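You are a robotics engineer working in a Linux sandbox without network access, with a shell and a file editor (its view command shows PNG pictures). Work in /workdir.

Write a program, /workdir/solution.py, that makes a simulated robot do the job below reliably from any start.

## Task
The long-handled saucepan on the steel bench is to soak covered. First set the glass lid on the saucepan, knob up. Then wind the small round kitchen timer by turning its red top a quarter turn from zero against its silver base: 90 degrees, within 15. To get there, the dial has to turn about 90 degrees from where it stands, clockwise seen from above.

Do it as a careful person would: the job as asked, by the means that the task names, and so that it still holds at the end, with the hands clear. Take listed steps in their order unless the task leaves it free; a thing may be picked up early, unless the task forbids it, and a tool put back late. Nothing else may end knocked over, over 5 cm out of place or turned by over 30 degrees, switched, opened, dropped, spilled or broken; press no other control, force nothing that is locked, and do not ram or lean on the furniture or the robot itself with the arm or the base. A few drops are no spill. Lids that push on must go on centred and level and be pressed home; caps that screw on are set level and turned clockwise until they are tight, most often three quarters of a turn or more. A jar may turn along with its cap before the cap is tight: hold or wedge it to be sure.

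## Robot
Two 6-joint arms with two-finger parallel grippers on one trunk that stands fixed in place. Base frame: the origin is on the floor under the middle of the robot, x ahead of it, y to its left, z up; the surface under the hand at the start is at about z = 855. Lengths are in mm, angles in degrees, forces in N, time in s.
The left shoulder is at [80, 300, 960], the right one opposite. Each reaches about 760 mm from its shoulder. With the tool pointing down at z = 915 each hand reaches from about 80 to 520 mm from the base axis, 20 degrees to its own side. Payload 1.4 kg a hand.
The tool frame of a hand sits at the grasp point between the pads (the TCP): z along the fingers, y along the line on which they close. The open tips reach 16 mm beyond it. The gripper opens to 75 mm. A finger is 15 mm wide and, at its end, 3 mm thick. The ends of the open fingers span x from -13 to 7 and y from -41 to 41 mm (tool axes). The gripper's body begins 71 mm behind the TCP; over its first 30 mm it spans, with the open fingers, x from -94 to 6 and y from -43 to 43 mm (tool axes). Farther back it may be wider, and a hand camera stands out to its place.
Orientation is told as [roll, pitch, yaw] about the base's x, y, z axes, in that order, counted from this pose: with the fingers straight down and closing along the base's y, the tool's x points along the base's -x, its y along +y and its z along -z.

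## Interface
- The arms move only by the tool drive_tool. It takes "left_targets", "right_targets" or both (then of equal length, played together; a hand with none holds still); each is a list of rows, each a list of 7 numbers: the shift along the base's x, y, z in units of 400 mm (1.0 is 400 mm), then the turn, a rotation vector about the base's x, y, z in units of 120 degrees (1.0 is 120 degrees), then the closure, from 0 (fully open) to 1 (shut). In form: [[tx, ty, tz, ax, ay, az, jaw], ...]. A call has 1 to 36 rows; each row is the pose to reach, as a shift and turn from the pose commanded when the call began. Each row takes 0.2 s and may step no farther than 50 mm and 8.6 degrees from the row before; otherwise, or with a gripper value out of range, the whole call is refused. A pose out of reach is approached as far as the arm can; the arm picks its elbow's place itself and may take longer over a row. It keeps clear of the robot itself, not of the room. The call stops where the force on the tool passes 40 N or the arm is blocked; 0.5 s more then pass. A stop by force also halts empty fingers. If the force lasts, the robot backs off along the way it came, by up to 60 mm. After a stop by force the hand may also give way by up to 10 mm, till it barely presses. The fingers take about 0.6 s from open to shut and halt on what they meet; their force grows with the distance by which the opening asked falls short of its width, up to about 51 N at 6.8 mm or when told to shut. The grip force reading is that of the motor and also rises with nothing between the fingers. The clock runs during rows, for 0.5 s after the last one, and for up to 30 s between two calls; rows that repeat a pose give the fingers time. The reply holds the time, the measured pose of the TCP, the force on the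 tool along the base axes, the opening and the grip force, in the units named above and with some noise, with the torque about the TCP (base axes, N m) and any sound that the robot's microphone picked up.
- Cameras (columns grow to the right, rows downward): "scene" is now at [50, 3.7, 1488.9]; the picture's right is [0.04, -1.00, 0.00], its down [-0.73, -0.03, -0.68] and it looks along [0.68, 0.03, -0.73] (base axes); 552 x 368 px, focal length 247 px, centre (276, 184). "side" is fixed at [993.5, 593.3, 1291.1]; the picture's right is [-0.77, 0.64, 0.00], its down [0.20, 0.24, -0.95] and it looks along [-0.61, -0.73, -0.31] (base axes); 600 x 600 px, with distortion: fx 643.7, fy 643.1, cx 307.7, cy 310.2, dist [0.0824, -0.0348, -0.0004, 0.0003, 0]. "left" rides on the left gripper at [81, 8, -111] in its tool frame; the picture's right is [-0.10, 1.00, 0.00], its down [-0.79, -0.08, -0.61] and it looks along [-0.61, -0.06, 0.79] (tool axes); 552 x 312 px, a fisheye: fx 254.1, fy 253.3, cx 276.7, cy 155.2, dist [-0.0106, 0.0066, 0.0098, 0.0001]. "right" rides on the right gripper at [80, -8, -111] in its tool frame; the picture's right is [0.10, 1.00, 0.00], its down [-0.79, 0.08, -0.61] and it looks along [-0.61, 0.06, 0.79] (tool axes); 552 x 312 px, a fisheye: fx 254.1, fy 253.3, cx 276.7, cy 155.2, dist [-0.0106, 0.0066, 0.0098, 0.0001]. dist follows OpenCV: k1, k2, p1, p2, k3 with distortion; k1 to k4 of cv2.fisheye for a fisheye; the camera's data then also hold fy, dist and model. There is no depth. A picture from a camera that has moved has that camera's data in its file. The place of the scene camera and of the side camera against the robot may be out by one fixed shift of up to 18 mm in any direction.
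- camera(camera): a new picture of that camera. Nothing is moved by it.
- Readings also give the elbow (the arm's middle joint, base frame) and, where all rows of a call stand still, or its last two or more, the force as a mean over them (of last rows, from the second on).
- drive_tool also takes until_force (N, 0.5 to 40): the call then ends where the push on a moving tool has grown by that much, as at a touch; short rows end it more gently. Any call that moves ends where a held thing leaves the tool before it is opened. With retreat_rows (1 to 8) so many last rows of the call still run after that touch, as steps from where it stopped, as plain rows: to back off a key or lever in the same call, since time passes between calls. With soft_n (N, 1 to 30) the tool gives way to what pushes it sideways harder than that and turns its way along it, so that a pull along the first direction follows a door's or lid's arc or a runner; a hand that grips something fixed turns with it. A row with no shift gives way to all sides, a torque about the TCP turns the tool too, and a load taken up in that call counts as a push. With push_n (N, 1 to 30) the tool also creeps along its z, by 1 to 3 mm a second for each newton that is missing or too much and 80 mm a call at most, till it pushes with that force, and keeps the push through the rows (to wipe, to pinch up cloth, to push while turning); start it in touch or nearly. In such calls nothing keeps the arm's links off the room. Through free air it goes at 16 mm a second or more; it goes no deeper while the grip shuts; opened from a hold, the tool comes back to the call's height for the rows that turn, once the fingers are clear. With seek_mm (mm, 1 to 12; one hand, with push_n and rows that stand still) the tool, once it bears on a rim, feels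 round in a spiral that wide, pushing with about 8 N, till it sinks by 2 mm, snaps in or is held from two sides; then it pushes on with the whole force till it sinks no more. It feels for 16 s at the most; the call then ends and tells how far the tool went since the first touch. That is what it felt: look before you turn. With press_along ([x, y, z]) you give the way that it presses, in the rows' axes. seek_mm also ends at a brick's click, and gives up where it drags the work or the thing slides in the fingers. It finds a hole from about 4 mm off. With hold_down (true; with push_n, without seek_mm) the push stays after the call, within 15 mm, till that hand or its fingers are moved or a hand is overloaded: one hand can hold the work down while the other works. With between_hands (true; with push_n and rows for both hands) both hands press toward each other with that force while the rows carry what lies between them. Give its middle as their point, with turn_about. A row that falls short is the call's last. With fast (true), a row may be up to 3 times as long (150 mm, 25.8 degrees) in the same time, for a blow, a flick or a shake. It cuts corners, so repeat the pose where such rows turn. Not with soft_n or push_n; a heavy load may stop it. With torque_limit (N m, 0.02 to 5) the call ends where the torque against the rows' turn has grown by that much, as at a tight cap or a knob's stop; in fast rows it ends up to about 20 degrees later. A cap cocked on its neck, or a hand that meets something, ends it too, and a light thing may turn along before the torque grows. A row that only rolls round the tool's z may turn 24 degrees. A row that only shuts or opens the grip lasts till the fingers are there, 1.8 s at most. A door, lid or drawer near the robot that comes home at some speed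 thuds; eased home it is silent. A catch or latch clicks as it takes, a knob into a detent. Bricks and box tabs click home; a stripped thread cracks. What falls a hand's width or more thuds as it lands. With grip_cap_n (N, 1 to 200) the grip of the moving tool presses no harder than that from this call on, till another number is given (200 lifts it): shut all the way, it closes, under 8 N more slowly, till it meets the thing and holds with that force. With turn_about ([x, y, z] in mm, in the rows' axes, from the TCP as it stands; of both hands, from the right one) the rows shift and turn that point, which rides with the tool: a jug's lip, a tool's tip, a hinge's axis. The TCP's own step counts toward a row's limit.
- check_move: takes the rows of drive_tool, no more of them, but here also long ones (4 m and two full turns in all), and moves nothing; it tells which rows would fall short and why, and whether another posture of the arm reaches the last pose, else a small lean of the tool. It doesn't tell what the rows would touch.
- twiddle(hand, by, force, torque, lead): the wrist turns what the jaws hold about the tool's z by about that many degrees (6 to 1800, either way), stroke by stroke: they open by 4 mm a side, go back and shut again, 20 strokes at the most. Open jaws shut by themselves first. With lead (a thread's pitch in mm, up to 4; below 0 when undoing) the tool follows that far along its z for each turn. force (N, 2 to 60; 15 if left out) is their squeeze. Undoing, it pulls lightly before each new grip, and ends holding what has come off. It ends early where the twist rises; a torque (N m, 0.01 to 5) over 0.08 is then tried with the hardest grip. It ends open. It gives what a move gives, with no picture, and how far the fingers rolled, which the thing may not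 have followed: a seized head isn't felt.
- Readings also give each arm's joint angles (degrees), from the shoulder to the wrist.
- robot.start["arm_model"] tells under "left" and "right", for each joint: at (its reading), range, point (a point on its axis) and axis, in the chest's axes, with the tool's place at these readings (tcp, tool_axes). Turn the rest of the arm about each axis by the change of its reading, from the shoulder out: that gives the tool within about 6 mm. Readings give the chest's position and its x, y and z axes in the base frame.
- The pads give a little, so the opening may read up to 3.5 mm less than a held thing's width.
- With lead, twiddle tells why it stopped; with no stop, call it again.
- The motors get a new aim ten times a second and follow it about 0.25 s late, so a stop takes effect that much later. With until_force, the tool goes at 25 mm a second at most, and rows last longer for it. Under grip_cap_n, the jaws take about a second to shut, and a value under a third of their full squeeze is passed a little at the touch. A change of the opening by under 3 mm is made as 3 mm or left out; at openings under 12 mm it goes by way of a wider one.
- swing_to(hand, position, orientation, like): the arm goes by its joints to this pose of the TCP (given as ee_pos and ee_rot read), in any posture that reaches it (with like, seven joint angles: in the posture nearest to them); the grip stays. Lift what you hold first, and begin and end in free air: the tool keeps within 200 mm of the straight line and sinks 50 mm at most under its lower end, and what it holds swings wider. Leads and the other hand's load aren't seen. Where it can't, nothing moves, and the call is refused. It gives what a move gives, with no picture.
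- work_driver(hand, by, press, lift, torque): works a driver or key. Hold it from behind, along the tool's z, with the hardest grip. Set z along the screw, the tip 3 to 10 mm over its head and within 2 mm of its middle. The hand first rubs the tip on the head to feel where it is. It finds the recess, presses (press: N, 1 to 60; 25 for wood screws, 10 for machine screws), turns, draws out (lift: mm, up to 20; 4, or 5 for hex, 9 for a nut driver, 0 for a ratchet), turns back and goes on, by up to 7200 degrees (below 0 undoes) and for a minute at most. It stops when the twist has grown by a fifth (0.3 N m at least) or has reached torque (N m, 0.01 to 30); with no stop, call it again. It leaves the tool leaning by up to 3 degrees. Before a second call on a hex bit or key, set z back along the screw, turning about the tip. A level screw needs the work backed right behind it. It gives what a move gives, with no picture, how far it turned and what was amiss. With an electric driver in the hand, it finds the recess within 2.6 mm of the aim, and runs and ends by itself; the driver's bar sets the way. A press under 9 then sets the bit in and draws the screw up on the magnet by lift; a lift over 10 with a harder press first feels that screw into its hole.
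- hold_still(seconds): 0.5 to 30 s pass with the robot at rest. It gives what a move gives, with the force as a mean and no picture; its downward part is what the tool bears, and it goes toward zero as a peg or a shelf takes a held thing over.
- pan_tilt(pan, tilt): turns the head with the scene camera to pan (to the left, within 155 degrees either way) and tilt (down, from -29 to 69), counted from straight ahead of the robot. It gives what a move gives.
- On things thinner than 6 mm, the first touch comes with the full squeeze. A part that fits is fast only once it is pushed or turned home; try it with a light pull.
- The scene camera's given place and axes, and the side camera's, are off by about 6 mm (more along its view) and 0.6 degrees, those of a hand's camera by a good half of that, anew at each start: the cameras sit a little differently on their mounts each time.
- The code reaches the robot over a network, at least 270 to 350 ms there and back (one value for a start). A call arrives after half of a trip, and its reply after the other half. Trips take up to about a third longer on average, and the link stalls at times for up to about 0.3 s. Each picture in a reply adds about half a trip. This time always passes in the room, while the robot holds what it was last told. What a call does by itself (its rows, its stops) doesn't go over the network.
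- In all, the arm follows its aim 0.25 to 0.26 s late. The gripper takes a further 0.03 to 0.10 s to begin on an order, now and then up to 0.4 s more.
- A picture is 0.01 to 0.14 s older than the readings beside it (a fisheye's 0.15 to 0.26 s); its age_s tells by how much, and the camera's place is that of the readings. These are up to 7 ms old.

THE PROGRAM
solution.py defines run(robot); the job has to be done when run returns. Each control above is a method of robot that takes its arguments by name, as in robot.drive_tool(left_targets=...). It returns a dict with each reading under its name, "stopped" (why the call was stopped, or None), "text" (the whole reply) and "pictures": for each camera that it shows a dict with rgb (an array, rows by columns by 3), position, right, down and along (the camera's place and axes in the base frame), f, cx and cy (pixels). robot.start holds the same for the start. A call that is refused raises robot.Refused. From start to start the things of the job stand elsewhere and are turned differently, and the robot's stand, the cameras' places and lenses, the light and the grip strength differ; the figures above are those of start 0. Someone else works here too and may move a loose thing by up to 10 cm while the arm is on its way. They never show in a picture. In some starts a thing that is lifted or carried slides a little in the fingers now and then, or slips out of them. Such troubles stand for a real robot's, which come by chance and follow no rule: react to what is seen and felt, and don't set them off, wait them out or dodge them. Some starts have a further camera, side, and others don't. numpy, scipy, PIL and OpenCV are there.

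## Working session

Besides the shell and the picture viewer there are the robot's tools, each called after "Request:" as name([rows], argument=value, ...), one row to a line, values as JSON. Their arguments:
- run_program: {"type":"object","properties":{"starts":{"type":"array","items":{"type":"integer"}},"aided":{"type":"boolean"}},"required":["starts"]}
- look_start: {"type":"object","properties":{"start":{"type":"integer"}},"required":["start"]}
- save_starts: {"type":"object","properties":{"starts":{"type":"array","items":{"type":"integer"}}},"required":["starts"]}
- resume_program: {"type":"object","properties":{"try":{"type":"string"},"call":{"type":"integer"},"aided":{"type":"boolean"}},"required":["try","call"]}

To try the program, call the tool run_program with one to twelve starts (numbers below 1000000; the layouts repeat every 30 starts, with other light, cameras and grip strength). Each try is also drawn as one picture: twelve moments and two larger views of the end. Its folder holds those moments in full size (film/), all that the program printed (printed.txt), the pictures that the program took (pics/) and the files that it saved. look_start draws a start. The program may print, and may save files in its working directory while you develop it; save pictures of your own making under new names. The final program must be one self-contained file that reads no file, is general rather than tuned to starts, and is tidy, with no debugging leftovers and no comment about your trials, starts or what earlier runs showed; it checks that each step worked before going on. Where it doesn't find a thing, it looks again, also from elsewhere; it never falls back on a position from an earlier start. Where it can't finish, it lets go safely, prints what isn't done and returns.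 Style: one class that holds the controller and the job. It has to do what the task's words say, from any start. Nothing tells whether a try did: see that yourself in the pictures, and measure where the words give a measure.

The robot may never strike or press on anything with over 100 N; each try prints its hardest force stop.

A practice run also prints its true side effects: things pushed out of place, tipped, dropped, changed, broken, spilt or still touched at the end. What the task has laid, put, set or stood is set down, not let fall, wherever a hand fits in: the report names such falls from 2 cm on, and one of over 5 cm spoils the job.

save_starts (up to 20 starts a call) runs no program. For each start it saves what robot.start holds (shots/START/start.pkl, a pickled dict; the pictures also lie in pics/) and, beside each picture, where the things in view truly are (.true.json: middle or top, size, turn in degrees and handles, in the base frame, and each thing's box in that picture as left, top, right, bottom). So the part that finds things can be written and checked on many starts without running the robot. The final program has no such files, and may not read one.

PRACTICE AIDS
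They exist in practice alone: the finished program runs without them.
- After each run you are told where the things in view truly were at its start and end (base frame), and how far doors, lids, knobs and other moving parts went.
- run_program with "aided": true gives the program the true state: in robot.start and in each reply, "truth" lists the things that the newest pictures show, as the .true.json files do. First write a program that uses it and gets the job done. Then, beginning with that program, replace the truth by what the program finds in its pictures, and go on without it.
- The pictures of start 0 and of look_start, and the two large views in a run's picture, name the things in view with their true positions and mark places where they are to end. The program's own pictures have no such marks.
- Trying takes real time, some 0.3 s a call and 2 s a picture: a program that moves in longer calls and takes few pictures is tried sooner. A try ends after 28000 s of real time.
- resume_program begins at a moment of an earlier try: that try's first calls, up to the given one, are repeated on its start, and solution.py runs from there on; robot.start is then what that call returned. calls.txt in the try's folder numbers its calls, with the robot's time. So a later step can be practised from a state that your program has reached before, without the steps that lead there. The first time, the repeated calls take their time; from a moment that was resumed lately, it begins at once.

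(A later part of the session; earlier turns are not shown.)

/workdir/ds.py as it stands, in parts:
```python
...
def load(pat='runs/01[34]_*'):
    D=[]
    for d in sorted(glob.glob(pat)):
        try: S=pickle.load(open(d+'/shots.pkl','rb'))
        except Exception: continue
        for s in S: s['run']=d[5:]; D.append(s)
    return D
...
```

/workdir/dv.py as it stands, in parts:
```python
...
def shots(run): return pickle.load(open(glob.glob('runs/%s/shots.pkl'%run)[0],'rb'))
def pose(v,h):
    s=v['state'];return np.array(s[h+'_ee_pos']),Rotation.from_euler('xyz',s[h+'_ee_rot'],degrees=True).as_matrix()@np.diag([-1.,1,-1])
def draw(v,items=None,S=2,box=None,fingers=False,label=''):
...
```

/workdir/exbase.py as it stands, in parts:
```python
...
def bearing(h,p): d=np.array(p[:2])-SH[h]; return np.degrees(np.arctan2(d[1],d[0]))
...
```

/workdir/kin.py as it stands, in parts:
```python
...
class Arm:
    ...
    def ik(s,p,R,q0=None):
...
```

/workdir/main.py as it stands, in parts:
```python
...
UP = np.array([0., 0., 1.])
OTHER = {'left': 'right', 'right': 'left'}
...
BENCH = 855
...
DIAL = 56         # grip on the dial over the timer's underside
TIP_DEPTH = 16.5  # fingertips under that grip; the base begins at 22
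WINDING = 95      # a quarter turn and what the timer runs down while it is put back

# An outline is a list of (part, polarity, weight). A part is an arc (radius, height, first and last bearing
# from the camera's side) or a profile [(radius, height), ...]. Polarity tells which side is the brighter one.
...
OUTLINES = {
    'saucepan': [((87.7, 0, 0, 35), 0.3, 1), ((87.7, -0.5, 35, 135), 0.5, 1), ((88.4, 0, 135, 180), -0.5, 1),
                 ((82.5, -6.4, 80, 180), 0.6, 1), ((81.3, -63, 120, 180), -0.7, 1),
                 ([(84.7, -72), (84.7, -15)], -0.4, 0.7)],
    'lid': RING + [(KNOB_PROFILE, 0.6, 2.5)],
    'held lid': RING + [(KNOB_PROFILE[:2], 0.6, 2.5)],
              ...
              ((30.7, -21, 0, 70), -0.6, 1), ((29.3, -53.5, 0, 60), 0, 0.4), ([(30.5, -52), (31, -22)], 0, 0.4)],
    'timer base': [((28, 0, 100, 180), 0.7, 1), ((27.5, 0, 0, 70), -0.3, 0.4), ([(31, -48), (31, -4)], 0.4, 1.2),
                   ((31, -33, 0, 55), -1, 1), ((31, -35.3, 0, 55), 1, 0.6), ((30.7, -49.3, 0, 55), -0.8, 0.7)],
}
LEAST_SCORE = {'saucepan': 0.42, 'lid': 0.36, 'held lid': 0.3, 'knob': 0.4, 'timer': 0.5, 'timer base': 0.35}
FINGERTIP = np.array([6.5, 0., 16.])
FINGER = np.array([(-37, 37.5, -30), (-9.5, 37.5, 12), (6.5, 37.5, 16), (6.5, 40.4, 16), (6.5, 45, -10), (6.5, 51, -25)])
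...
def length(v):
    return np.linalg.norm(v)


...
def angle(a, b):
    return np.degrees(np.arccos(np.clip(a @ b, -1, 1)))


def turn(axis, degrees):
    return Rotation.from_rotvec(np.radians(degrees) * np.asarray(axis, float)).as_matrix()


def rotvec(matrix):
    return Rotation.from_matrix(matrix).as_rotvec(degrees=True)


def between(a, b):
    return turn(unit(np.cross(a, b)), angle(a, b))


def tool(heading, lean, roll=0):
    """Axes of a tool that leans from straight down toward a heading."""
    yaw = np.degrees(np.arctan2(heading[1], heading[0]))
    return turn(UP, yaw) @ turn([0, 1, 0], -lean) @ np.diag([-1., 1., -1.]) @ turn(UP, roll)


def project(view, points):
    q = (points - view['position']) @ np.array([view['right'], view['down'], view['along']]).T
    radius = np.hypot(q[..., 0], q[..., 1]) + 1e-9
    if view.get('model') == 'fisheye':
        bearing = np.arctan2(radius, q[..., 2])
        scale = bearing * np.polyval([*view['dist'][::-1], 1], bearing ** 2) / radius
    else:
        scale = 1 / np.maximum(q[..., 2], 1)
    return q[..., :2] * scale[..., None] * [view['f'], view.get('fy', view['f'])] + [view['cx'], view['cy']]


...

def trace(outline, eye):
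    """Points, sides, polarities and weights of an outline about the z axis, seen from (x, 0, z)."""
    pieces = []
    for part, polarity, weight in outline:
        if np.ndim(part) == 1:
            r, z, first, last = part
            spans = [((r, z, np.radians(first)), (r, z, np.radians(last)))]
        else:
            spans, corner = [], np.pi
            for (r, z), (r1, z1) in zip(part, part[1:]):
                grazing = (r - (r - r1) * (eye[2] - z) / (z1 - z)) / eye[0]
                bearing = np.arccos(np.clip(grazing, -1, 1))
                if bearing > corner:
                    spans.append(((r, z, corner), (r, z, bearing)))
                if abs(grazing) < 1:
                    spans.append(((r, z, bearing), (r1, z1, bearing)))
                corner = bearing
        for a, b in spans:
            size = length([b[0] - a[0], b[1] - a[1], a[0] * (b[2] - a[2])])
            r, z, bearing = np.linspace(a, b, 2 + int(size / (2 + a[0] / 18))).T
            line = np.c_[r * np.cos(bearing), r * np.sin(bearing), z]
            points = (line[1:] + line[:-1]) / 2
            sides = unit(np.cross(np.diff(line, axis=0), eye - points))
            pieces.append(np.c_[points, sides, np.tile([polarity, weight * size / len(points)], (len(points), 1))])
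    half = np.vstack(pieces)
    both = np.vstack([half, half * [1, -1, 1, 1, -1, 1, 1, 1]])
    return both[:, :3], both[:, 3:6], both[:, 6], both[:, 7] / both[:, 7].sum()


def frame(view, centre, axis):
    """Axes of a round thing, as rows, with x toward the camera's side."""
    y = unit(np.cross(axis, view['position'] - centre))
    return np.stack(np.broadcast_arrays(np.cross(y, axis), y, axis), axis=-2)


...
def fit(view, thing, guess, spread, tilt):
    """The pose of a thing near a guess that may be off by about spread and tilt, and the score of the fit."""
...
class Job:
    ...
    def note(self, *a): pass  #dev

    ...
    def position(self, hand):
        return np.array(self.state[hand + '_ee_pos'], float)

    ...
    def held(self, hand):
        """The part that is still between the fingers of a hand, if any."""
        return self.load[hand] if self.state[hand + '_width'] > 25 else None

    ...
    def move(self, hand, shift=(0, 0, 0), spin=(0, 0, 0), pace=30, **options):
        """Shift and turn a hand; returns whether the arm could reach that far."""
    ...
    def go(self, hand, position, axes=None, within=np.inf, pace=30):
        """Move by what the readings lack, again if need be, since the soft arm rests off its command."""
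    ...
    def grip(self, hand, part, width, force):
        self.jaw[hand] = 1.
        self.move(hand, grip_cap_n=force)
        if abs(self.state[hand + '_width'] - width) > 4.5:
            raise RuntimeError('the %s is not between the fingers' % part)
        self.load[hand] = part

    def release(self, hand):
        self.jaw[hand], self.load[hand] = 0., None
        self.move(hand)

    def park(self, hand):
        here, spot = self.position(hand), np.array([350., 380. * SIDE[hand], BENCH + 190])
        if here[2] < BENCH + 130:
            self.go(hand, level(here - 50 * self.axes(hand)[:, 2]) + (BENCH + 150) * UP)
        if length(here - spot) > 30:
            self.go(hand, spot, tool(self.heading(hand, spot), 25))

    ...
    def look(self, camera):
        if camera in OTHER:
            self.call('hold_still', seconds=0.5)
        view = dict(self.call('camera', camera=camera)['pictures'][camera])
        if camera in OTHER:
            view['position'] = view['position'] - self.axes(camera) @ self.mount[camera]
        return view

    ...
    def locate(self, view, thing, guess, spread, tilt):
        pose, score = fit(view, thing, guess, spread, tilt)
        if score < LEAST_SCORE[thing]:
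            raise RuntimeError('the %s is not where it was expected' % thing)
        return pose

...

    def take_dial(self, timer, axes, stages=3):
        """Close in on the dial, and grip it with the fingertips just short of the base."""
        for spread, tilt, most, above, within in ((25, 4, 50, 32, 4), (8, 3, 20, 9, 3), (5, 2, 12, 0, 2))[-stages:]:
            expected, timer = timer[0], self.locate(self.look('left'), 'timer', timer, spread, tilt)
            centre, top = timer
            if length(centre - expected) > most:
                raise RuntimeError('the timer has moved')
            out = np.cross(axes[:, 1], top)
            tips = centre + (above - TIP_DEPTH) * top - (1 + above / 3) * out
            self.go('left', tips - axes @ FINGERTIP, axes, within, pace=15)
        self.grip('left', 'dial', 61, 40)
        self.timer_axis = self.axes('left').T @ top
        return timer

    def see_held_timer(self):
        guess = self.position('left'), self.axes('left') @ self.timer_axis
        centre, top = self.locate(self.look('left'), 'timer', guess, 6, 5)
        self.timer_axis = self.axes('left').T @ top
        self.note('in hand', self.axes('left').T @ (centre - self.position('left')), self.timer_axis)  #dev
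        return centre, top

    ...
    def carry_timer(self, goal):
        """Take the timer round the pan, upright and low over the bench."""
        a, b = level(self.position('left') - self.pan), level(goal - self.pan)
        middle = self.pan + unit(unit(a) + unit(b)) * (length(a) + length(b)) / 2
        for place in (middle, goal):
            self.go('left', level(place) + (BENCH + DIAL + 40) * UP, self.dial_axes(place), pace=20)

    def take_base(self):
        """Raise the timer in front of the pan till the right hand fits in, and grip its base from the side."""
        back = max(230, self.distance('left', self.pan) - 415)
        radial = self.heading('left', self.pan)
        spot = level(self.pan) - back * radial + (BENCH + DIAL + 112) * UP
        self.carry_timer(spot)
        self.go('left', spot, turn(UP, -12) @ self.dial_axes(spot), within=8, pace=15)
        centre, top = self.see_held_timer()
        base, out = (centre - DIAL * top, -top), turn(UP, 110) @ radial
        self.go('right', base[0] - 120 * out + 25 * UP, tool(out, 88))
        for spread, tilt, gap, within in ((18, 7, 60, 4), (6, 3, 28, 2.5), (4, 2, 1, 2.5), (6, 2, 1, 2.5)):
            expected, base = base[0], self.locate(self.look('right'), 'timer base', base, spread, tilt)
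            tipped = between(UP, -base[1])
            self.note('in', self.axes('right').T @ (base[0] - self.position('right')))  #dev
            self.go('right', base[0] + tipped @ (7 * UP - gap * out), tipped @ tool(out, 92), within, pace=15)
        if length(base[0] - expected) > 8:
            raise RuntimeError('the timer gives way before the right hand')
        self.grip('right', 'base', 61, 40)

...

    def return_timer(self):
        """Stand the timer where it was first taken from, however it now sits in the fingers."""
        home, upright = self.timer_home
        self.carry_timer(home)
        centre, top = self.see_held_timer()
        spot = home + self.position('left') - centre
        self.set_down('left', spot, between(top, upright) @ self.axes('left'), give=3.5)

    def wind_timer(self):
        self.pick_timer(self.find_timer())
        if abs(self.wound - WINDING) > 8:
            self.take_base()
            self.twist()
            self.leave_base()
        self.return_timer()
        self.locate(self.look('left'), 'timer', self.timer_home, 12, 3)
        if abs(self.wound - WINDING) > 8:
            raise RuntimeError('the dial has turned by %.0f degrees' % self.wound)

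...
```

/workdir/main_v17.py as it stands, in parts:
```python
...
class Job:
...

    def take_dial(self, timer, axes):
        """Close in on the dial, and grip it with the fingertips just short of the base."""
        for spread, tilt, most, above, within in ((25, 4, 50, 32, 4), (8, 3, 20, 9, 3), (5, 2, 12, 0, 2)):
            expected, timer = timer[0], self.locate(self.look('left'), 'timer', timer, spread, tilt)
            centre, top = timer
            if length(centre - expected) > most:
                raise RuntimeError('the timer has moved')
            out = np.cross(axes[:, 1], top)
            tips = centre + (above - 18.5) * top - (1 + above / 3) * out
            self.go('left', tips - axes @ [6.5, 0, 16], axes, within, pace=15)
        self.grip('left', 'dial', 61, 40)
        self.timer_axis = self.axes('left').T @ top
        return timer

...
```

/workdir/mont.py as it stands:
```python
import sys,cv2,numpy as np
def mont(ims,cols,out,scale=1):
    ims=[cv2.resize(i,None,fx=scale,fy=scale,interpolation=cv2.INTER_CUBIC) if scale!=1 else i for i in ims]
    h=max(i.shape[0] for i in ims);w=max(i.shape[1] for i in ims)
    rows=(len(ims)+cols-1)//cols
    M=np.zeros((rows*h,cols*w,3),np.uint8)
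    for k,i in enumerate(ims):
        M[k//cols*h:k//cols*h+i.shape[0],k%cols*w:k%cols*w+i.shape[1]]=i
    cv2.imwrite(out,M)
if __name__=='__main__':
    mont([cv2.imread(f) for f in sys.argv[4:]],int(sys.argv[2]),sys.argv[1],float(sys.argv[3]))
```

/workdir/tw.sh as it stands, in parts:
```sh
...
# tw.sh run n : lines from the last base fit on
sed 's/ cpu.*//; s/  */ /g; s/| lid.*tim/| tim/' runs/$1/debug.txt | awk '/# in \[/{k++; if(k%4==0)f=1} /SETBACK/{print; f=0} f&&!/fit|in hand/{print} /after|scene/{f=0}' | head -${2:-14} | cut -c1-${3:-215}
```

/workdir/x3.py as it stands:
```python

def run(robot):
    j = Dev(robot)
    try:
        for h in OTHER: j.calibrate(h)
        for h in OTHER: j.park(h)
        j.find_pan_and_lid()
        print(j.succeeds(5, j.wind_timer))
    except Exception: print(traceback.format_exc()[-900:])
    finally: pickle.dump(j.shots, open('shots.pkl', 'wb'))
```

View /workdir/v/a.png

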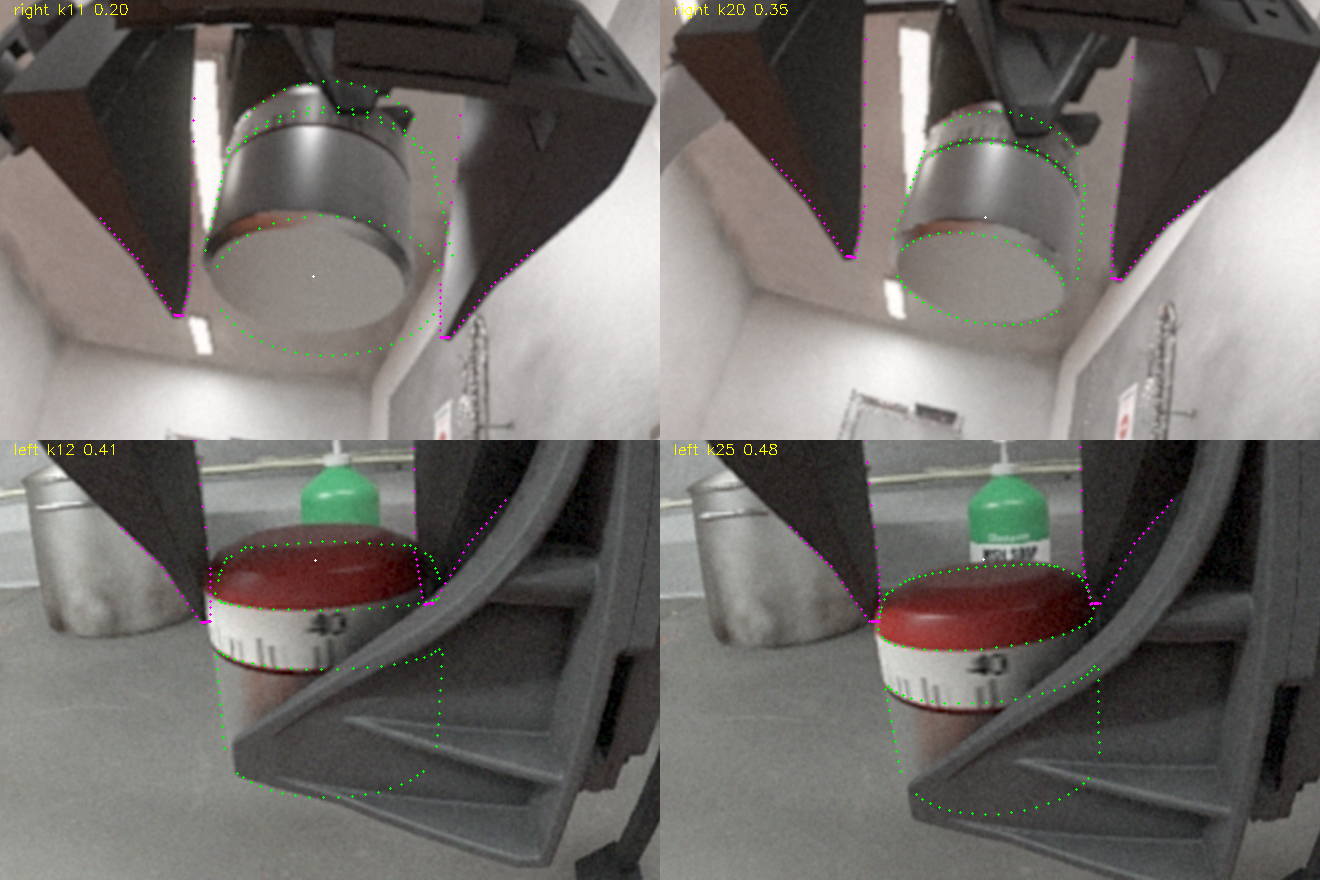

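```bash
cd /workdir; sed 's/ cpu.*//; s/  */ /g; s/| lid.*tim/| tim/' runs/022_start12/debug.txt | awk '/# depth 17.8/{f=1} f{print} /after/{exit}' | cut -c1-170; cat > t7.py <<'E'
from dv import *
from multiprocessing import Pool
O={'now':OUTLINES['timer base'],
'a':[((28, 0, 90, 180), 0.2, 1), ((28, 0, 0, 70), 0, 0.5), ([(31, -48), (31, -4)], 0.1, 1),((31, -33, 0, 55), -1, 1.2), ((31, -35.3, 0, 55), 1, 0.7), ((30.7, -49.3, 0, 55), -0.8, 0.5)],
'b':[((28, 0, 90, 180), 0.2, 1), ((31, -3.5, 0, 60), -0.3, 1), ([(31, -48), (31, -4)], 0.1, 1),((31, -33, 0, 55), -1, 1.2), ((31, -35.3, 0, 55), 1, 0.7), ((30.7, -49.3, 0, 55), -0.8, 0.5)]}
M.OUTLINES.update(O)
def job(r):
    out=[];V=[v for v in shots(r) if v['fits'] and v['fits'][0]['thing']=='timer base' and v['state']['right_width']>70][:8]
    for v in V:
        f=v['fits'][0];p,R=pose(v,'right');s='%s k%d d%.0f'%(r,v['k'],length(f['pose'][0]-p))
        for o in O:
            q,sc=fit(v,o,f['guess'],max(f['spread'],8),7);s+=' | %.2f %s %s'%(sc,q[0].round().astype(int),(57*q[1][:2]).round().astype(int))
        out.append(s)
    return out
with Pool(2) as P:
    for o in P.map(job,['022_start12','022_start6','022_start29','022_start8']): print(*o,sep='\n')
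E
python t7.py
```

```text
 # depth 17.8
197 294.7 left [0. 0. 0.] [ -9.6 0.5 -94.5] 1.0 -> [ 444.7 127.8 1028.4] [-8.3, -30.0, -74.9] 60.9 F [-4.3, -0.8, -3.8] | tim [442.0, 118.0, 993.0] 4 86.4 
 # wound 86.1
198 295.9 left [0. 0. 0.] [-1.3 0.1 -8.8] 1.0 -> [ 444. 128. 1027.1] [-7.8, -30.7, -77.4] 60.9 F [0.6, -1.0, -0.9] | tim [441.0, 118.0, 992.0] 4 88.8 
 # wound 88.6
199 296.9 left [0. 0. 0.] [-0.9 0. -6.4] 1.0 -> [ 443.8 128.2 1027.1] [-7.5, -31.1, -78.7] 60.9 F [1.2, -1.5, -0.6] | tim [441.0, 118.0, 992.0] 5 90.1 
 # wound 89.8
200 297.9 left [0. 0. 0.] [-0.7 0. -5.1] 1.0 -> [ 443.4 127.9 1026.6] [-7.2, -31.3, -79.8] 60.9 F [3.5, -1.3, 1.9] | tim [441.0, 118.0, 992.0] 4 91.1 
 # wound 90.8
 # fit left 41 timer score 0.79 [ 443.5 121.7 1026.6] off [ 0.1 -6.2 -0. ] tip 0.7
 # in hand [-5.2 -0.6 3.3] [-0.5 -0. -0.8]
 # depth 17.0
 # fit right 42 timer base score 0.30 [433.1 120.9 981.5] off [ -1.9 -8. -11. ] tip 2.7
 # after [ 16.8 2.9 -10.1]
022_start12 k8 d123 | 0.63 [437 126 990] [9 1] | 0.68 [438 127 991] [9 1] | 0.63 [437 125 990] [9 1]
022_start12 k9 d52 | 0.32 [435 120 989] [-4 -5] | 0.51 [436 126 993] [9 2] | 0.49 [436 125 992] [9 3]
022_start12 k10 d30 | 0.30 [435 117 985] [-7 -1] | 0.54 [436 126 993] [9 2] | 0.50 [436 126 992] [8 3]
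022_start12 k11 d14 | 0.25 [437 107 981] [-1 -1] | 0.50 [435 126 993] [8 2] | 0.48 [436 126 992] [9 4]
022_start12 k18 d125 | 0.63 [437 124 992] [9 0] | 0.66 [437 124 992] [10  0] | 0.62 [437 122 991] [9 1]
022_start12 k19 d52 | 0.32 [435 119 991] [-3 -4] | 0.53 [436 124 995] [9 2] | 0.48 [436 124 994] [9 2]
022_start12 k20 d34 | 0.39 [435 126 997] [9 1] | 0.51 [435 124 995] [8 1] | 0.46 [435 124 995] [9 3]
022_start12 k27 d123 | 0.60 [436 127 989] [9 0] | 0.65 [436 127 988] [9 1] | 0.61 [436 126 988] [8 2]
022_start6 k8 d126 | 0.65 [418 106 977] [-3  2] | 0.68 [418 104 976] [-1  2] | 0.62 [418 104 976] [-2  3]
022_start6 k9 d60 | 0.51 [417 104 976] [-4  4] | 0.61 [417 104 976] [-1  3] | 0.55 [417 104 976] [-4  4]
022_start6 k10 d30 | 0.32 [414 102 975] [-11  -2] | 0.50 [417 104 976] [-3  3] | 0.45 [417 104 976] [-3  5]
022_start6 k11 d7 | 0.43 [416 107 980] [-2  5] | 0.43 [415 104 979] [-5 -2] | 0.50 [416 108 981] [-2  7]
022_start6 k19 d128 | 0.67 [422 106 972] [-1  1] | 0.69 [422 104 971] [0 2] | 0.65 [422 103 970] [0 3]
022_start6 k20 d52 | 0.42 [420  97 965] [-2  0] | 0.54 [420 103 970] [-1  3] | 0.49 [420 102 969] [0 4]
022_start6 k21 d35 | 0.32 [418  88 956] [ -6 -11] | 0.52 [421 103 970] [-1  3] | 0.47 [421 103 969] [-1  4]
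022_start6 k22 d5 | 0.45 [421 102 970] [-1 -4] | 0.50 [420 103 971] [-3 -3] | 0.49 [420 108 975] [-2  7]
022_start29 k8 d115 | 0.66 [381 133 985] [-1  4] | 0.71 [381 133 984] [-1  4] | 0.67 [380 132 984] [-1  5]
022_start29 k9 d64 | 0.49 [381 133 984] [-2 -3] | 0.60 [381 132 982] [-1  4] | 0.54 [381 132 982] [0 5]
022_start29 k10 d30 | 0.49 [382 134 985] [-3  4] | 0.55 [381 133 984] [-4  2] | 0.52 [381 133 983] [-4  5]
022_start29 k11 d3 | 0.43 [383 136 988] [-3  7] | 0.46 [383 132 985] [-2 -1] | 0.46 [383 133 982] [0 6]
022_start8 k16 d129 | 0.73 [372 160 959] [-2 -2] | 0.72 [372 159 958] [-2 -2] | 0.67 [372 158 958] [-2 -1]
022_start8 k17 d57 | 0.53 [375 158 958] [-1 -2] | 0.57 [375 158 958] [-1 -2] | 0.53 [374 157 957] [-2 -1]
022_start8 k18 d30 | 0.49 [375 159 960] [-4 -2] | 0.57 [375 159 959] [-4 -1] | 0.55 [375 159 959] [-4  0]
022_start8 k19 d2 | 0.49 [378 160 964] [-3 -1] | 0.51 [378 158 960] [-2 -1] | 0.54 [378 161 964] [-1  3]
```

```bash
cd /workdir; python - <<'E'
from dv import *
S=shots('022_start12')
for k in (40,41):
    s=S[k]['state'];print({x:s[x] for x in s if any(w in x for w in('joint','torque','rot','_pos'))})
L=[draw(S[k],S=1.2,items=[]) for k in (40,41,39,42)]
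mont(L,2,'v/a.png')
E
grep -n "^19[6-9]\|^20[0-2]" runs/022_start12/calls.txt | cut -c1-260
```

```text
{'left_ee_pos': [438.2, 122.9, 1026.1], 'left_ee_rot': [-0.6, -25.5, 8.6], 'left_wrist_torque': [0.01, -0.08, 0.01], 'left_joint angles': [27.5, 21.8, 0.0, 68.4, 68.4, 104.2, 33.3], 'right_ee_pos': [433.0, 128.3, 1001.4], 'right_ee_rot': [-131.7, -79.9, -143.3], 'right_wrist_torque': [-0.11, 0.01, 0.02], 'right_joint angles': [36.2, 35.4, 0.0, 108.6, -64.2, 41.3, 0.1], "left joints allow a turn about the tool's z of": [160.0, -80.0], "right joints allow a turn about the tool's z of": [110.0, -110.0]}
{'left_ee_pos': [443.4, 127.9, 1026.6], 'left_ee_rot': [-7.2, -31.3, -79.8], 'left_wrist_torque': [0.06, -0.12, 0.14], 'left_joint angles': [17.0, 33.3, 0.0, 51.3, 87.2, 59.0, -62.6], 'right_ee_pos': [435.0, 128.9, 999.6], 'right_ee_rot': [-136.9, -81.2, -139.2], 'right_wrist_torque': [0.02, 0.13, -0.14], 'right_joint angles': [36.3, 35.5, 0.0, 108.5, -63.5, 42.5, 1.0], "left joints allow a turn about the tool's z of": [50.0, 0.0], "right joints allow a turn about the tool's z of": [110.0, -110.0]}
196:196 290.6 s camera
197:197 294.7 s drive_tool
198:198 295.9 s drive_tool
199:199 296.9 s drive_tool
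200:200 297.9 s drive_tool
201:201 299.2 s hold_still
202:202 299.5 s camera
```

View /workdir/v/a.png

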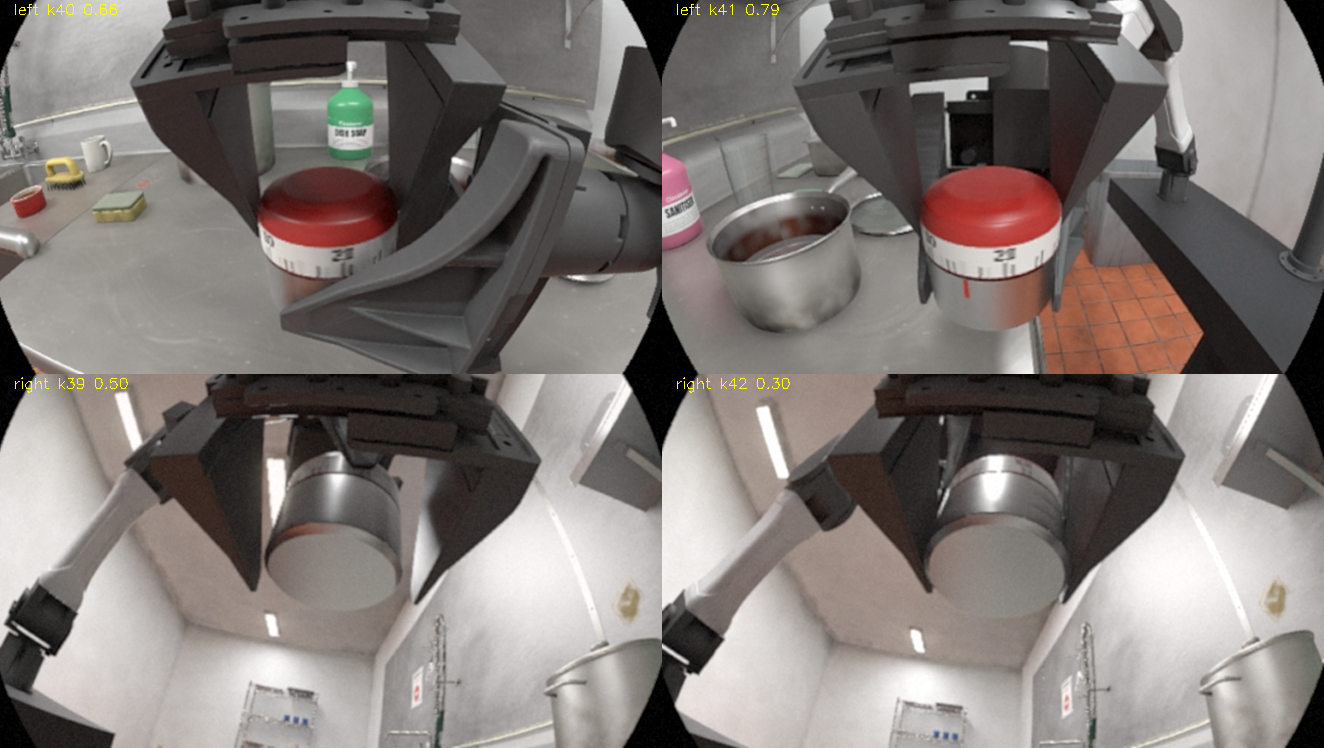

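```bash
cd /workdir; cat > t8.py <<'E'
from dv import *
from kin import Arm
import kin
T=OUTLINES['timer'];M.OUTLINES['timer top']=T[:2]+[((30.7,-21,0,70),-0.6,0.5)]
import re
src=open('main.py').read()
def fit2(v,th,g,sp,ti):
    b=M.brightness;M.brightness=paleness
    try: return fit(v,th,g,sp,ti)
    finally: M.brightness=b
for r in sorted(glob.glob('runs/022_*')):
    for v in shots(r[5:]):
        if v['cam']=='left' and v['state']['left_width']<65 and v['fits'] and v['fits'][0]['thing']=='timer':
            f=v['fits'][0];p,R=pose(v,'left');s=r[5:]+' k%d %s'%(v['k'],'R' if v['state']['right_width']<65 else '-')
            for q,sc in((f['pose'],f['score']),fit2(v,'timer top',f['guess'],6,3)):
                s+=' | %.2f %s depth %.1f tip %.0f'%(sc,R.T@(q[0]-p),(q[0]-p-R@FINGERTIP)@q[1],angle(q[1],f['guess'][1]))
            if 'start6' in r or ' R' in s: print(s)
st=pickle.load(open('shots/0/start.pkl','rb'));A={h:Arm(st['arm_model'][h],np.array([0,0,960.])) for h in('left','right')}
for x in(375,425,450):
    print(x,[A['left'].ik(np.r_[x,175,1023],kin.tool(-82,l))[0].round().astype(int)[2:].tolist() for l in(25,32,40)],[A['right'].ik(np.r_[x,175-g,980],kin.tool(90,92))[0].round().astype(int)[2:].tolist() for g in(120,0)])
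E
python t8.py
```

```text
022_start12 k40 R | 0.66 [-4.1  0.   1.6] depth 17.8 tip 0 | 0.81 [-3.9 -0.   1.5] depth 17.8 tip 1
022_start12 k41 R | 0.79 [-5.2 -0.6  3.3] depth 17.0 tip 1 | 0.85 [-4.9 -0.5  2.7] depth 17.3 tip 1
022_start29 k12 R | 0.65 [-2.2 -0.3  2.7] depth 15.8 tip 1 | 0.77 [-2.5 -0.4  3.2] depth 15.6 tip 1
022_start29 k13 R | 0.83 [-2.2  0.9  3.8] depth 15.0 tip 1 | 0.89 [-1.8  0.9  3.2] depth 15.2 tip 1
022_start6 k7 - | 0.57 [-5.   0.1  3.3] depth 17.1 tip 1 | 0.48 [-3.9  2.   7.8] depth 13.3 tip 7
022_start6 k12 R | 0.41 [-1.2 -3.5  4.8] depth 13.3 tip 8 | 0.65 [-7.5 -0.6  6.3] depth 16.6 tip 1
022_start6 k13 - | 0.51 [-5.1 -0.6  4.9] depth 16.0 tip 1 | 0.59 [-7.1 -0.7  6.8] depth 15.9 tip 0
022_start6 k18 - | 0.63 [-2.9 -0.4  9.9] depth 10.9 tip 1 | 0.68 [-3.9 -0.4 10.8] depth 10.7 tip 1
022_start6 k23 R | 0.52 [-2.7 -0.3  8.4] depth 11.8 tip 1 | 0.63 [-3.2 -0.3  9.1] depth 11.6 tip 1
022_start6 k25 R | 0.48 [ 1.4  0.2 14. ] depth 5.1 tip 3 | 0.62 [ 0.9  0.1 14.5] depth 5.1 tip 2
022_start6 k26 - | 0.57 [ 2.1 -0.4 12.9] depth 5.4 tip 3 | 0.63 [ 1.1 -0.5 13.9] depth 5.4 tip 2
022_start6 k35 - | 0.60 [-6.1 -0.3  3.3] depth 17.8 tip 1 | 0.65 [-6.5 -0.4  3.6] depth 17.8 tip 0
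022_start6 k40 R | 0.53 [-6.8 -0.2  3.5] depth 18.1 tip 1 | 0.67 [-6.8 -0.3  3.7] depth 17.9 tip 1
022_start6 k41 R | 0.61 [-6.   0.4  3.4] depth 17.7 tip 0 | 0.66 [-6.3  0.6  3.9] depth 17.5 tip 0
022_start6 k43 - | 0.65 [-5.8  0.3  2.4] depth 18.3 tip 0 | 0.71 [-6.4  0.4  3.1] depth 18.1 tip 1
022_start8 k20 R | 0.67 [-2.2  0.4  2.3] depth 16.2 tip 1 | 0.83 [-2.3  0.4  2.3] depth 16.2 tip 0
022_start8 k21 R | 0.78 [-1.3 -0.7  2.3] depth 15.7 tip 2 | 0.83 [-1.  -0.5  1.8] depth 16.0 tip 1
375 [[84, 75, 67, -63], [89, 72, 60, -65], [93, 68, 52, -67]] [[129, -66, 31, 3], [108, -56, 44, 2]]
425 [[69, 79, 67, -65], [74, 76, 60, -67], [80, 71, 52, -69]] [[117, -62, 27, 4], [97, -51, 40, 2]]
450 [[60, 83, 67, -66], [65, 78, 60, -68], [71, 74, 52, -70]] [[111, -59, 26, 4], [90, -48, 38, 3]]
```

```bash
cd /workdir; python - <<'E'
s=open('main.py').read()
def rep(a,b):
    global s
    assert s.count(a)==1,(s.count(a),a)
    s=s.replace(a,b)
a=s.index("    'timer base': [(("); b=s.index("}\nLEAST_SCORE")
s=s[:a]+"""    'timer base': [((28, 0, 90, 180), 0.2, 1), ((28, 0, 0, 70), 0, 0.5), ([(31, -48), (31, -4)], 0.1, 1),
                   ((31, -33, 0, 55), -1, 1.2), ((31, -35.3, 0, 55), 1, 0.7), ((30.7, -49.3, 0, 55), -0.8, 0.5)],
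"""+s[b:]
rep("'timer': 0.5, 'timer base': 0.35}","'timer': 0.42, 'timer base': 0.35}")
rep("def take_dial(self, timer, axes, stages=3):","def take_dial(self, timer, axes):")
rep("(5, 2, 12, 0, 2))[-stages:]:","(5, 2, 12, 0, 2)):")
a=s.index("    def take_base(self):"); b=s.index("    def return_timer(self):")
s=s[:a]+'''    def raise_timer(self):
        """Hold the timer in front of the pan, just high enough for the right hand to fit in beside it."""
        spot = np.array([min(self.pan[0] - 205, 445), 175, BENCH + DIAL + 112])
        self.carry_timer(spot)
        self.go('left', spot, tool(bearing(15), self.timer_lean), within=8, pace=15)
        centre, top = self.see_held_timer()
        depth = (centre - self.position('left') - self.axes('left') @ FINGERTIP) @ top
        self.note('depth', depth)  #dev
        if not 9 < depth < 21:
            raise RuntimeError('the left hand has no clean grip on the dial')
        return centre, top

    def take_base(self, timer):
        """Grip the base from the right, with level fingers."""
        base, out, before = (timer[0] - DIAL * timer[1], -timer[1]), bearing(90), self.position('left')
        self.go('right', base[0] - 120 * out + 25 * UP, tool(out, 88))
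        for spread, tilt, gap, within in ((18, 7, 60, 4), (6, 2, 28, 2.5), (4, 1, 1, 2.5)):
            base = self.locate(self.look('right'), 'timer base', base, spread, tilt)
            tipped = between(UP, -base[1])
            self.note('in', self.axes('right').T @ (base[0] - self.position('right')))  #dev
            self.go('right', base[0] + tipped @ (8 * UP - gap * out), tipped @ tool(out, 92), within, pace=15)
        self.note('in', self.axes('right').T @ (fit(self.look('right'), 'timer base', base, 4, 1)[0][0] - self.position('right')), 'pushed', self.position('left') - before)  #dev
        if length(self.position('left') - before) > 8:
            raise RuntimeError('the right hand pushes the timer away')
        self.grip('right', 'base', 61, 40)

    def twist(self):
        """Turn the dial clockwise, counting the turn of the left hand against the right one."""
        first = {hand: self.axes(hand) for hand in OTHER}
        already = self.wound
        for _ in range(3):
            try:
                self.move('left', spin=(self.wound - WINDING) * UP)
            finally:
                yaw = {hand: rotvec(self.axes(hand) @ first[hand].T)[2] for hand in OTHER}
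                self.wound = already + yaw['right'] - yaw['left']
            self.note('wound', self.wound)  #dev
            if abs(self.wound - WINDING) < 2.5:
                break
        self.see_held_timer()  #dev
        self.note('after', self.state['left_joint angles'])  #dev

    def leave_base(self):
        """Hand the timer back to the left hand, which grips the dial anew if it has lost it."""
        if not self.held('left'):
            dial, axes = self.position('right') + (DIAL - 8) * UP, tool(bearing(-60), self.timer_lean)
            self.release('left')
            self.go('left', dial - 40 * axes[:, 2], axes)
            self.take_dial((dial, UP), axes)
        self.release('right')
        self.move('right', -90 * self.axes('right')[:, 2])
        self.park('right')

'''+s[b:]
rep("""            self.take_base()
""","""            self.take_base(self.raise_timer())
""")
rep("""def rotvec(matrix):""","""def bearing(degrees):
    return turn(UP, degrees)[:, 0]


def rotvec(matrix):""")
rep("""        bearing = np.arctan2(radius, q[..., 2])
        scale = bearing * np.polyval([*view['dist'][::-1], 1], bearing ** 2) / radius""","""        theta = np.arctan2(radius, q[..., 2])
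        scale = theta * np.polyval([*view['dist'][::-1], 1], theta ** 2) / radius""")
a=s.index("def trace("); b=s.index("def frame(")
s=s[:a]+s[a:b].replace("bearing","azimuth")+s[b:]
rep("first and last bearing","first and last azimuth")
rep("WINDING = 95 ","WINDING = 94 ")
open('main.py','w').write(s)
E
cat main.py dev.py x3.py > solution.py; python -c "import solution"
cat > sm.sh <<'E'
#!/bin/bash
# sm.sh runprefix : twist summary
for d in runs/$1_*; do echo -n "${d#runs/}:"; grep "# in \[.*pushed\|depth\|after\|wound" $d/debug.txt | tr -d '\n' | sed 's/  */ /g; s/# //g' | cut -c1-${2:-260}; echo; done
E
chmod +x sm.sh
```

```text
(no output)
```

Request:
run_program(starts=[12,6,15,3,26,21], aided=true)

```text
start 12: the program ran to its end; ended at 105 s after 69 calls; force stops 0; side effects: none; picture: runs/023_start12/film.png
truly, at the start (base frame, mm): saucepan lid middle [620.0, -220.0, 884.0], turned -90.0 degrees; saucepan middle [680.0, -83.0, 904.0], turned -90.0 degrees; dial middle [431.0, 105.0, 903.0], turned to 0.0 degrees (shut 0.0, open 355.0); kitchen timer middle [431.0, 105.0, 872.0], turned 174.0 degrees; cutlery drawer middle [614.0, -475.0, 680.0], slid to 0.0 (shut 0.0, open 400.0); sponge middle [720.0, 530.0, 871.0]; utensil drawer middle [619.0, -5.0, 704.0], slid to 0.0 (shut 0.0, open 400.0); carrot end middle [835.0, 225.0, 863.0], turned -10.0 degrees
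truly, at the end (base frame, mm): saucepan lid middle [620.0, -220.0, 884.0], turned -90.0 degrees; saucepan middle [680.0, -83.0, 904.0], turned -90.0 degrees; dial middle [433.0, 109.0, 903.0], turned to 91.9 degrees (shut 0.0, open 355.0); kitchen timer middle [433.0, 109.0, 872.0], turned 174.0 degrees; sponge middle [720.0, 530.0, 871.0]
truly, parts that move: dial turns from 0 (shut) to 355 (open) degrees: 0 at the start, 0 to 93.3 on the way, 91.9 at the end; cutlery drawer slides from 0 (shut) to 400 (open) mm: 0 at the start, 0 to 0 on the way, 0 at the end; utensil drawer slides from 0 (shut) to 400 (open) mm: 0 at the start, 0 to 0 on the way, 0 at the end; towel drawer slides from 0 (shut) to 400 (open) mm: 0 at the start, 0 to 0 on the way, 0 at the end
True

start 6: the program ran to its end; ended at 110 s after 69 calls; force stops 0; side effects: none; picture: runs/023_start6/film.png
truly, at the start (base frame, mm): saucepan lid middle [570.0, -220.0, 884.0], turned -90.0 degrees; saucepan middle [630.0, -83.0, 904.0], turned -90.0 degrees; dial middle [576.0, 145.0, 903.0], turned to 0.0 degrees (shut 0.0, open 355.0); kitchen timer middle [576.0, 145.0, 872.0], turned 59.0 degrees; cutlery drawer middle [564.0, -475.0, 680.0], slid to 0.0 (shut 0.0, open 400.0); sponge middle [670.0, 530.0, 871.0]; utensil drawer middle [569.0, -5.0, 704.0], slid to 0.0 (shut 0.0, open 400.0); carrot end middle [785.0, 225.0, 863.0], turned -10.0 degrees; scouring pad middle [800.0, -240.0, 860.0], turned -90.0 degrees; carrot end middle [825.0, 210.0, 863.0], turned -90.0 degrees; steam pan middle [760.0, -560.0, 905.0], turned -90.0 degrees
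truly, at the end (base frame, mm): saucepan lid middle [570.0, -220.0, 884.0], turned -90.0 degrees; saucepan middle [630.0, -83.0, 904.0], turned -90.0 degrees; dial middle [574.0, 144.0, 903.0], turned to 91.6 degrees (shut 0.0, open 355.0); kitchen timer middle [574.0, 144.0, 872.0], turned 57.0 degrees; sponge middle [670.0, 530.0, 871.0]; cutlery drawer middle [564.0, -475.0, 680.0], slid to 0.0 (shut 0.0, open 400.0)
truly, parts that move: dial turns from 0 (shut) to 355 (open) degrees: 0 at the start, 0 to 93 on the way, 91.6 at the end; cutlery drawer slides from 0 (shut) to 400 (open) mm: 0 at the start, 0 to 0 on the way, 0 at the end; utensil drawer slides from 0 (shut) to 400 (open) mm: 0 at the start, 0 to 0 on the way, 0 at the end; dish soap pump slides from 0 (shut) to 20 (open) mm: -0 at the start, -0 to -0 on the way, -0 at the end; towel drawer slides from 0 (shut) to 400 (open) mm: 0 at the start, 0 to 0 on the way, 0 at the end
True

start 15: the program ran to its end; ended at 211 s after 130 calls; force stops 0; side effects: none; picture: runs/023_start15/film.png
truly, at the start (base frame, mm): saucepan lid middle [570.0, -170.0, 884.0], turned -90.0 degrees; saucepan middle [630.0, -33.0, 904.0], turned -90.0 degrees; dial middle [483.0, -11.0, 903.0], turned to 0.0 degrees (shut 0.0, open 355.0); cutlery drawer middle [564.0, -425.0, 680.0], slid to 0.0 (shut 0.0, open 400.0); kitchen timer middle [483.0, -11.0, 872.0], turned -178.0 degrees; utensil drawer middle [569.0, 45.0, 704.0], slid to 0.0 (shut 0.0, open 400.0); sponge middle [670.0, 580.0, 871.0]; carrot end middle [785.0, 275.0, 863.0], turned -10.0 degrees; scouring pad middle [800.0, -190.0, 860.0], turned -90.0 degrees; steam pan middle [760.0, -510.0, 905.0], turned -90.0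 degrees; carrot end middle [825.0, 260.0, 863.0], turned -90.0 degrees
truly, at the end (base frame, mm): saucepan lid middle [570.0, -170.0, 884.0], turned -90.0 degrees; saucepan middle [631.0, -33.0, 904.0], turned -90.0 degrees; dial middle [484.0, -10.0, 903.0], turned to 91.3 degrees (shut 0.0, open 355.0); sponge middle [670.0, 580.0, 871.0]; cutlery drawer middle [564.0, -425.0, 680.0], slid to 0.0 (shut 0.0, open 400.0); kitchen timer middle [484.0, -10.0, 872.0], turned 179.0 degrees
truly, parts that move: dial turns from 0 (shut) to 355 (open) degrees: 0 at the start, 0 to 92.8 on the way, 91.3 at the end; cutlery drawer slides from 0 (shut) to 400 (open) mm: 0 at the start, 0 to 0 on the way, 0 at the end; utensil drawer slides from 0 (shut) to 400 (open) mm: 0 at the start, 0 to 0 on the way, 0 at the end; towel drawer slides from 0 (shut) to 400 (open) mm: 0 at the start, 0 to 0 on the way, 0 at the end
Setback: the dial slipped out of the left hand
Setback: the dial slipped out of the left hand
Setback: the dial slipped out of the left hand
True

start 3: the program ran to its end; ended at 137 s after 88 calls; force stops 0; side effects: none; picture: runs/023_start3/film.png
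truly, at the start (base frame, mm): saucepan lid middle [520.0, -170.0, 884.0], turned -90.0 degrees; saucepan middle [580.0, -33.0, 904.0], turned -90.0 degrees; dial middle [456.0, 228.0, 903.0], turned to 0.0 degrees (shut 0.0, open 355.0); kitchen timer middle [456.0, 228.0, 872.0], turned 163.0 degrees; cutlery drawer middle [514.0, -425.0, 680.0], slid to 0.0 (shut 0.0, open 400.0); scouring pad middle [750.0, -190.0, 860.0], turned -90.0 degrees; steam pan middle [710.0, -510.0, 905.0], turned -90.0 degrees; utensil drawer middle [519.0, 45.0, 704.0], slid to 0.0 (shut 0.0, open 400.0); sponge middle [620.0, 580.0, 871.0]; carrot end middle [735.0, 275.0, 863.0], turned -10.0 degrees
truly, at the end (base frame, mm): saucepan lid middle [520.0, -170.0, 884.0], turned -90.0 degrees; saucepan middle [580.0, -33.0, 904.0], turned -90.0 degrees; dial middle [456.0, 231.0, 903.0], turned to 91.8 degrees (shut 0.0, open 355.0); kitchen timer middle [456.0, 231.0, 872.0], turned 169.0 degrees; sponge middle [620.0, 580.0, 871.0]; cutlery drawer middle [514.0, -425.0, 680.0], slid to 0.0 (shut 0.0, open 400.0); steam pan middle [710.0, -510.0, 905.0], turned -90.0 degrees; carrot end middle [735.0, 275.0, 863.0], turned -10.0 degrees
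truly, parts that move: dial turns from 0 (shut) to 355 (open) degrees: 0 at the start, 0 to 93.3 on the way, 91.8 at the end; cutlery drawer slides from 0 (shut) to 400 (open) mm: 0 at the start, 0 to 0 on the way, 0 at the end; utensil drawer slides from 0 (shut) to 400 (open) mm: 0 at the start, 0 to 0 on the way, 0 at the end; towel drawer slides from 0 (shut) to 400 (open) mm: 0 at the start, 0 to 0 on the way, 0 at the end
Setback: the dial slipped out of the left hand
True

start 26: the program ran to its end; ended at 101 s after 62 calls; force stops 0; side effects: none; picture: runs/023_start26/film.png
truly, at the start (base frame, mm): saucepan lid middle [570.0, -120.0, 884.0], turned -90.0 degrees; saucepan middle [630.0, 17.0, 904.0], turned -90.0 degrees; dial middle [577.0, 245.0, 903.0], turned to 0.0 degrees (shut 0.0, open 355.0); kitchen timer middle [577.0, 245.0, 872.0], turned -53.0 degrees; cutlery drawer middle [564.0, -375.0, 680.0], slid to 0.0 (shut 0.0, open 400.0); utensil drawer middle [569.0, 95.0, 704.0], slid to 0.0 (shut 0.0, open 400.0); carrot end middle [785.0, 325.0, 863.0], turned -10.0 degrees; steam pan middle [760.0, -460.0, 905.0], turned -90.0 degrees; sponge middle [670.0, 630.0, 871.0]; carrot end middle [825.0, 310.0, 863.0], turned -90.0 degrees; scouring pad middle [800.0, -140.0, 860.0], turned -90.0 degrees
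truly, at the end (base frame, mm): saucepan lid middle [570.0, -120.0, 884.0], turned -90.0 degrees; saucepan middle [630.0, 17.0, 904.0], turned -90.0 degrees; dial middle [574.0, 246.0, 903.0], turned to 91.3 degrees (shut 0.0, open 355.0); kitchen timer middle [574.0, 246.0, 872.0], turned -55.0 degrees; cutlery drawer middle [564.0, -375.0, 680.0], slid to 0.0 (shut 0.0, open 400.0); sponge middle [670.0, 630.0, 871.0]; steam pan middle [760.0, -460.0, 905.0], turned -90.0 degrees
truly, parts that move: dial turns from 0 (shut) to 355 (open) degrees: 0 at the start, 0 to 92.7 on the way, 91.3 at the end; cutlery drawer slides from 0 (shut) to 400 (open) mm: 0 at the start, 0 to 0 on the way, 0 at the end; utensil drawer slides from 0 (shut) to 400 (open) mm: 0 at the start, 0 to 0 on the way, 0 at the end; dish soap pump slides from 0 (shut) to 20 (open) mm: -0 at the start, -0 to -0 on the way, -0 at the end; towel drawer slides from 0 (shut) to 400 (open) mm: 0 at the start, 0 to 0 on the way, 0 at the end
True

start 21: the program ran to its end; ended at 103 s after 65 calls; force stops 0; side effects: none; picture: runs/023_start21/film.png
truly, at the start (base frame, mm): saucepan lid middle [620.0, -220.0, 884.0], turned -90.0 degrees; saucepan middle [680.0, -83.0, 904.0], turned -90.0 degrees; dial middle [504.0, 107.0, 903.0], turned to 0.0 degrees (shut 0.0, open 355.0); kitchen timer middle [504.0, 107.0, 872.0], turned -13.0 degrees; cutlery drawer middle [614.0, -475.0, 680.0], slid to 0.0 (shut 0.0, open 400.0); sponge middle [720.0, 530.0, 871.0]; utensil drawer middle [619.0, -5.0, 704.0], slid to 0.0 (shut 0.0, open 400.0)
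truly, at the end (base frame, mm): saucepan lid middle [620.0, -220.0, 884.0], turned -90.0 degrees; saucepan middle [680.0, -83.0, 904.0], turned -90.0 degrees; dial middle [508.0, 106.0, 903.0], turned to 91.3 degrees (shut 0.0, open 355.0); kitchen timer middle [508.0, 106.0, 872.0], turned -16.0 degrees; sponge middle [720.0, 530.0, 871.0]
truly, parts that move: dial turns from 0 (shut) to 355 (open) degrees: 0 at the start, 0 to 92.6 on the way, 91.3 at the end; cutlery drawer slides from 0 (shut) to 400 (open) mm: 0 at the start, 0 to 0 on the way, 0 at the end; utensil drawer slides from 0 (shut) to 400 (open) mm: 0 at the start, 0 to 0 on the way, 0 at the end; towel drawer slides from 0 (shut) to 400 (open) mm: 0 at the start, 0 to 0 on the way, 0 at the end
True
```

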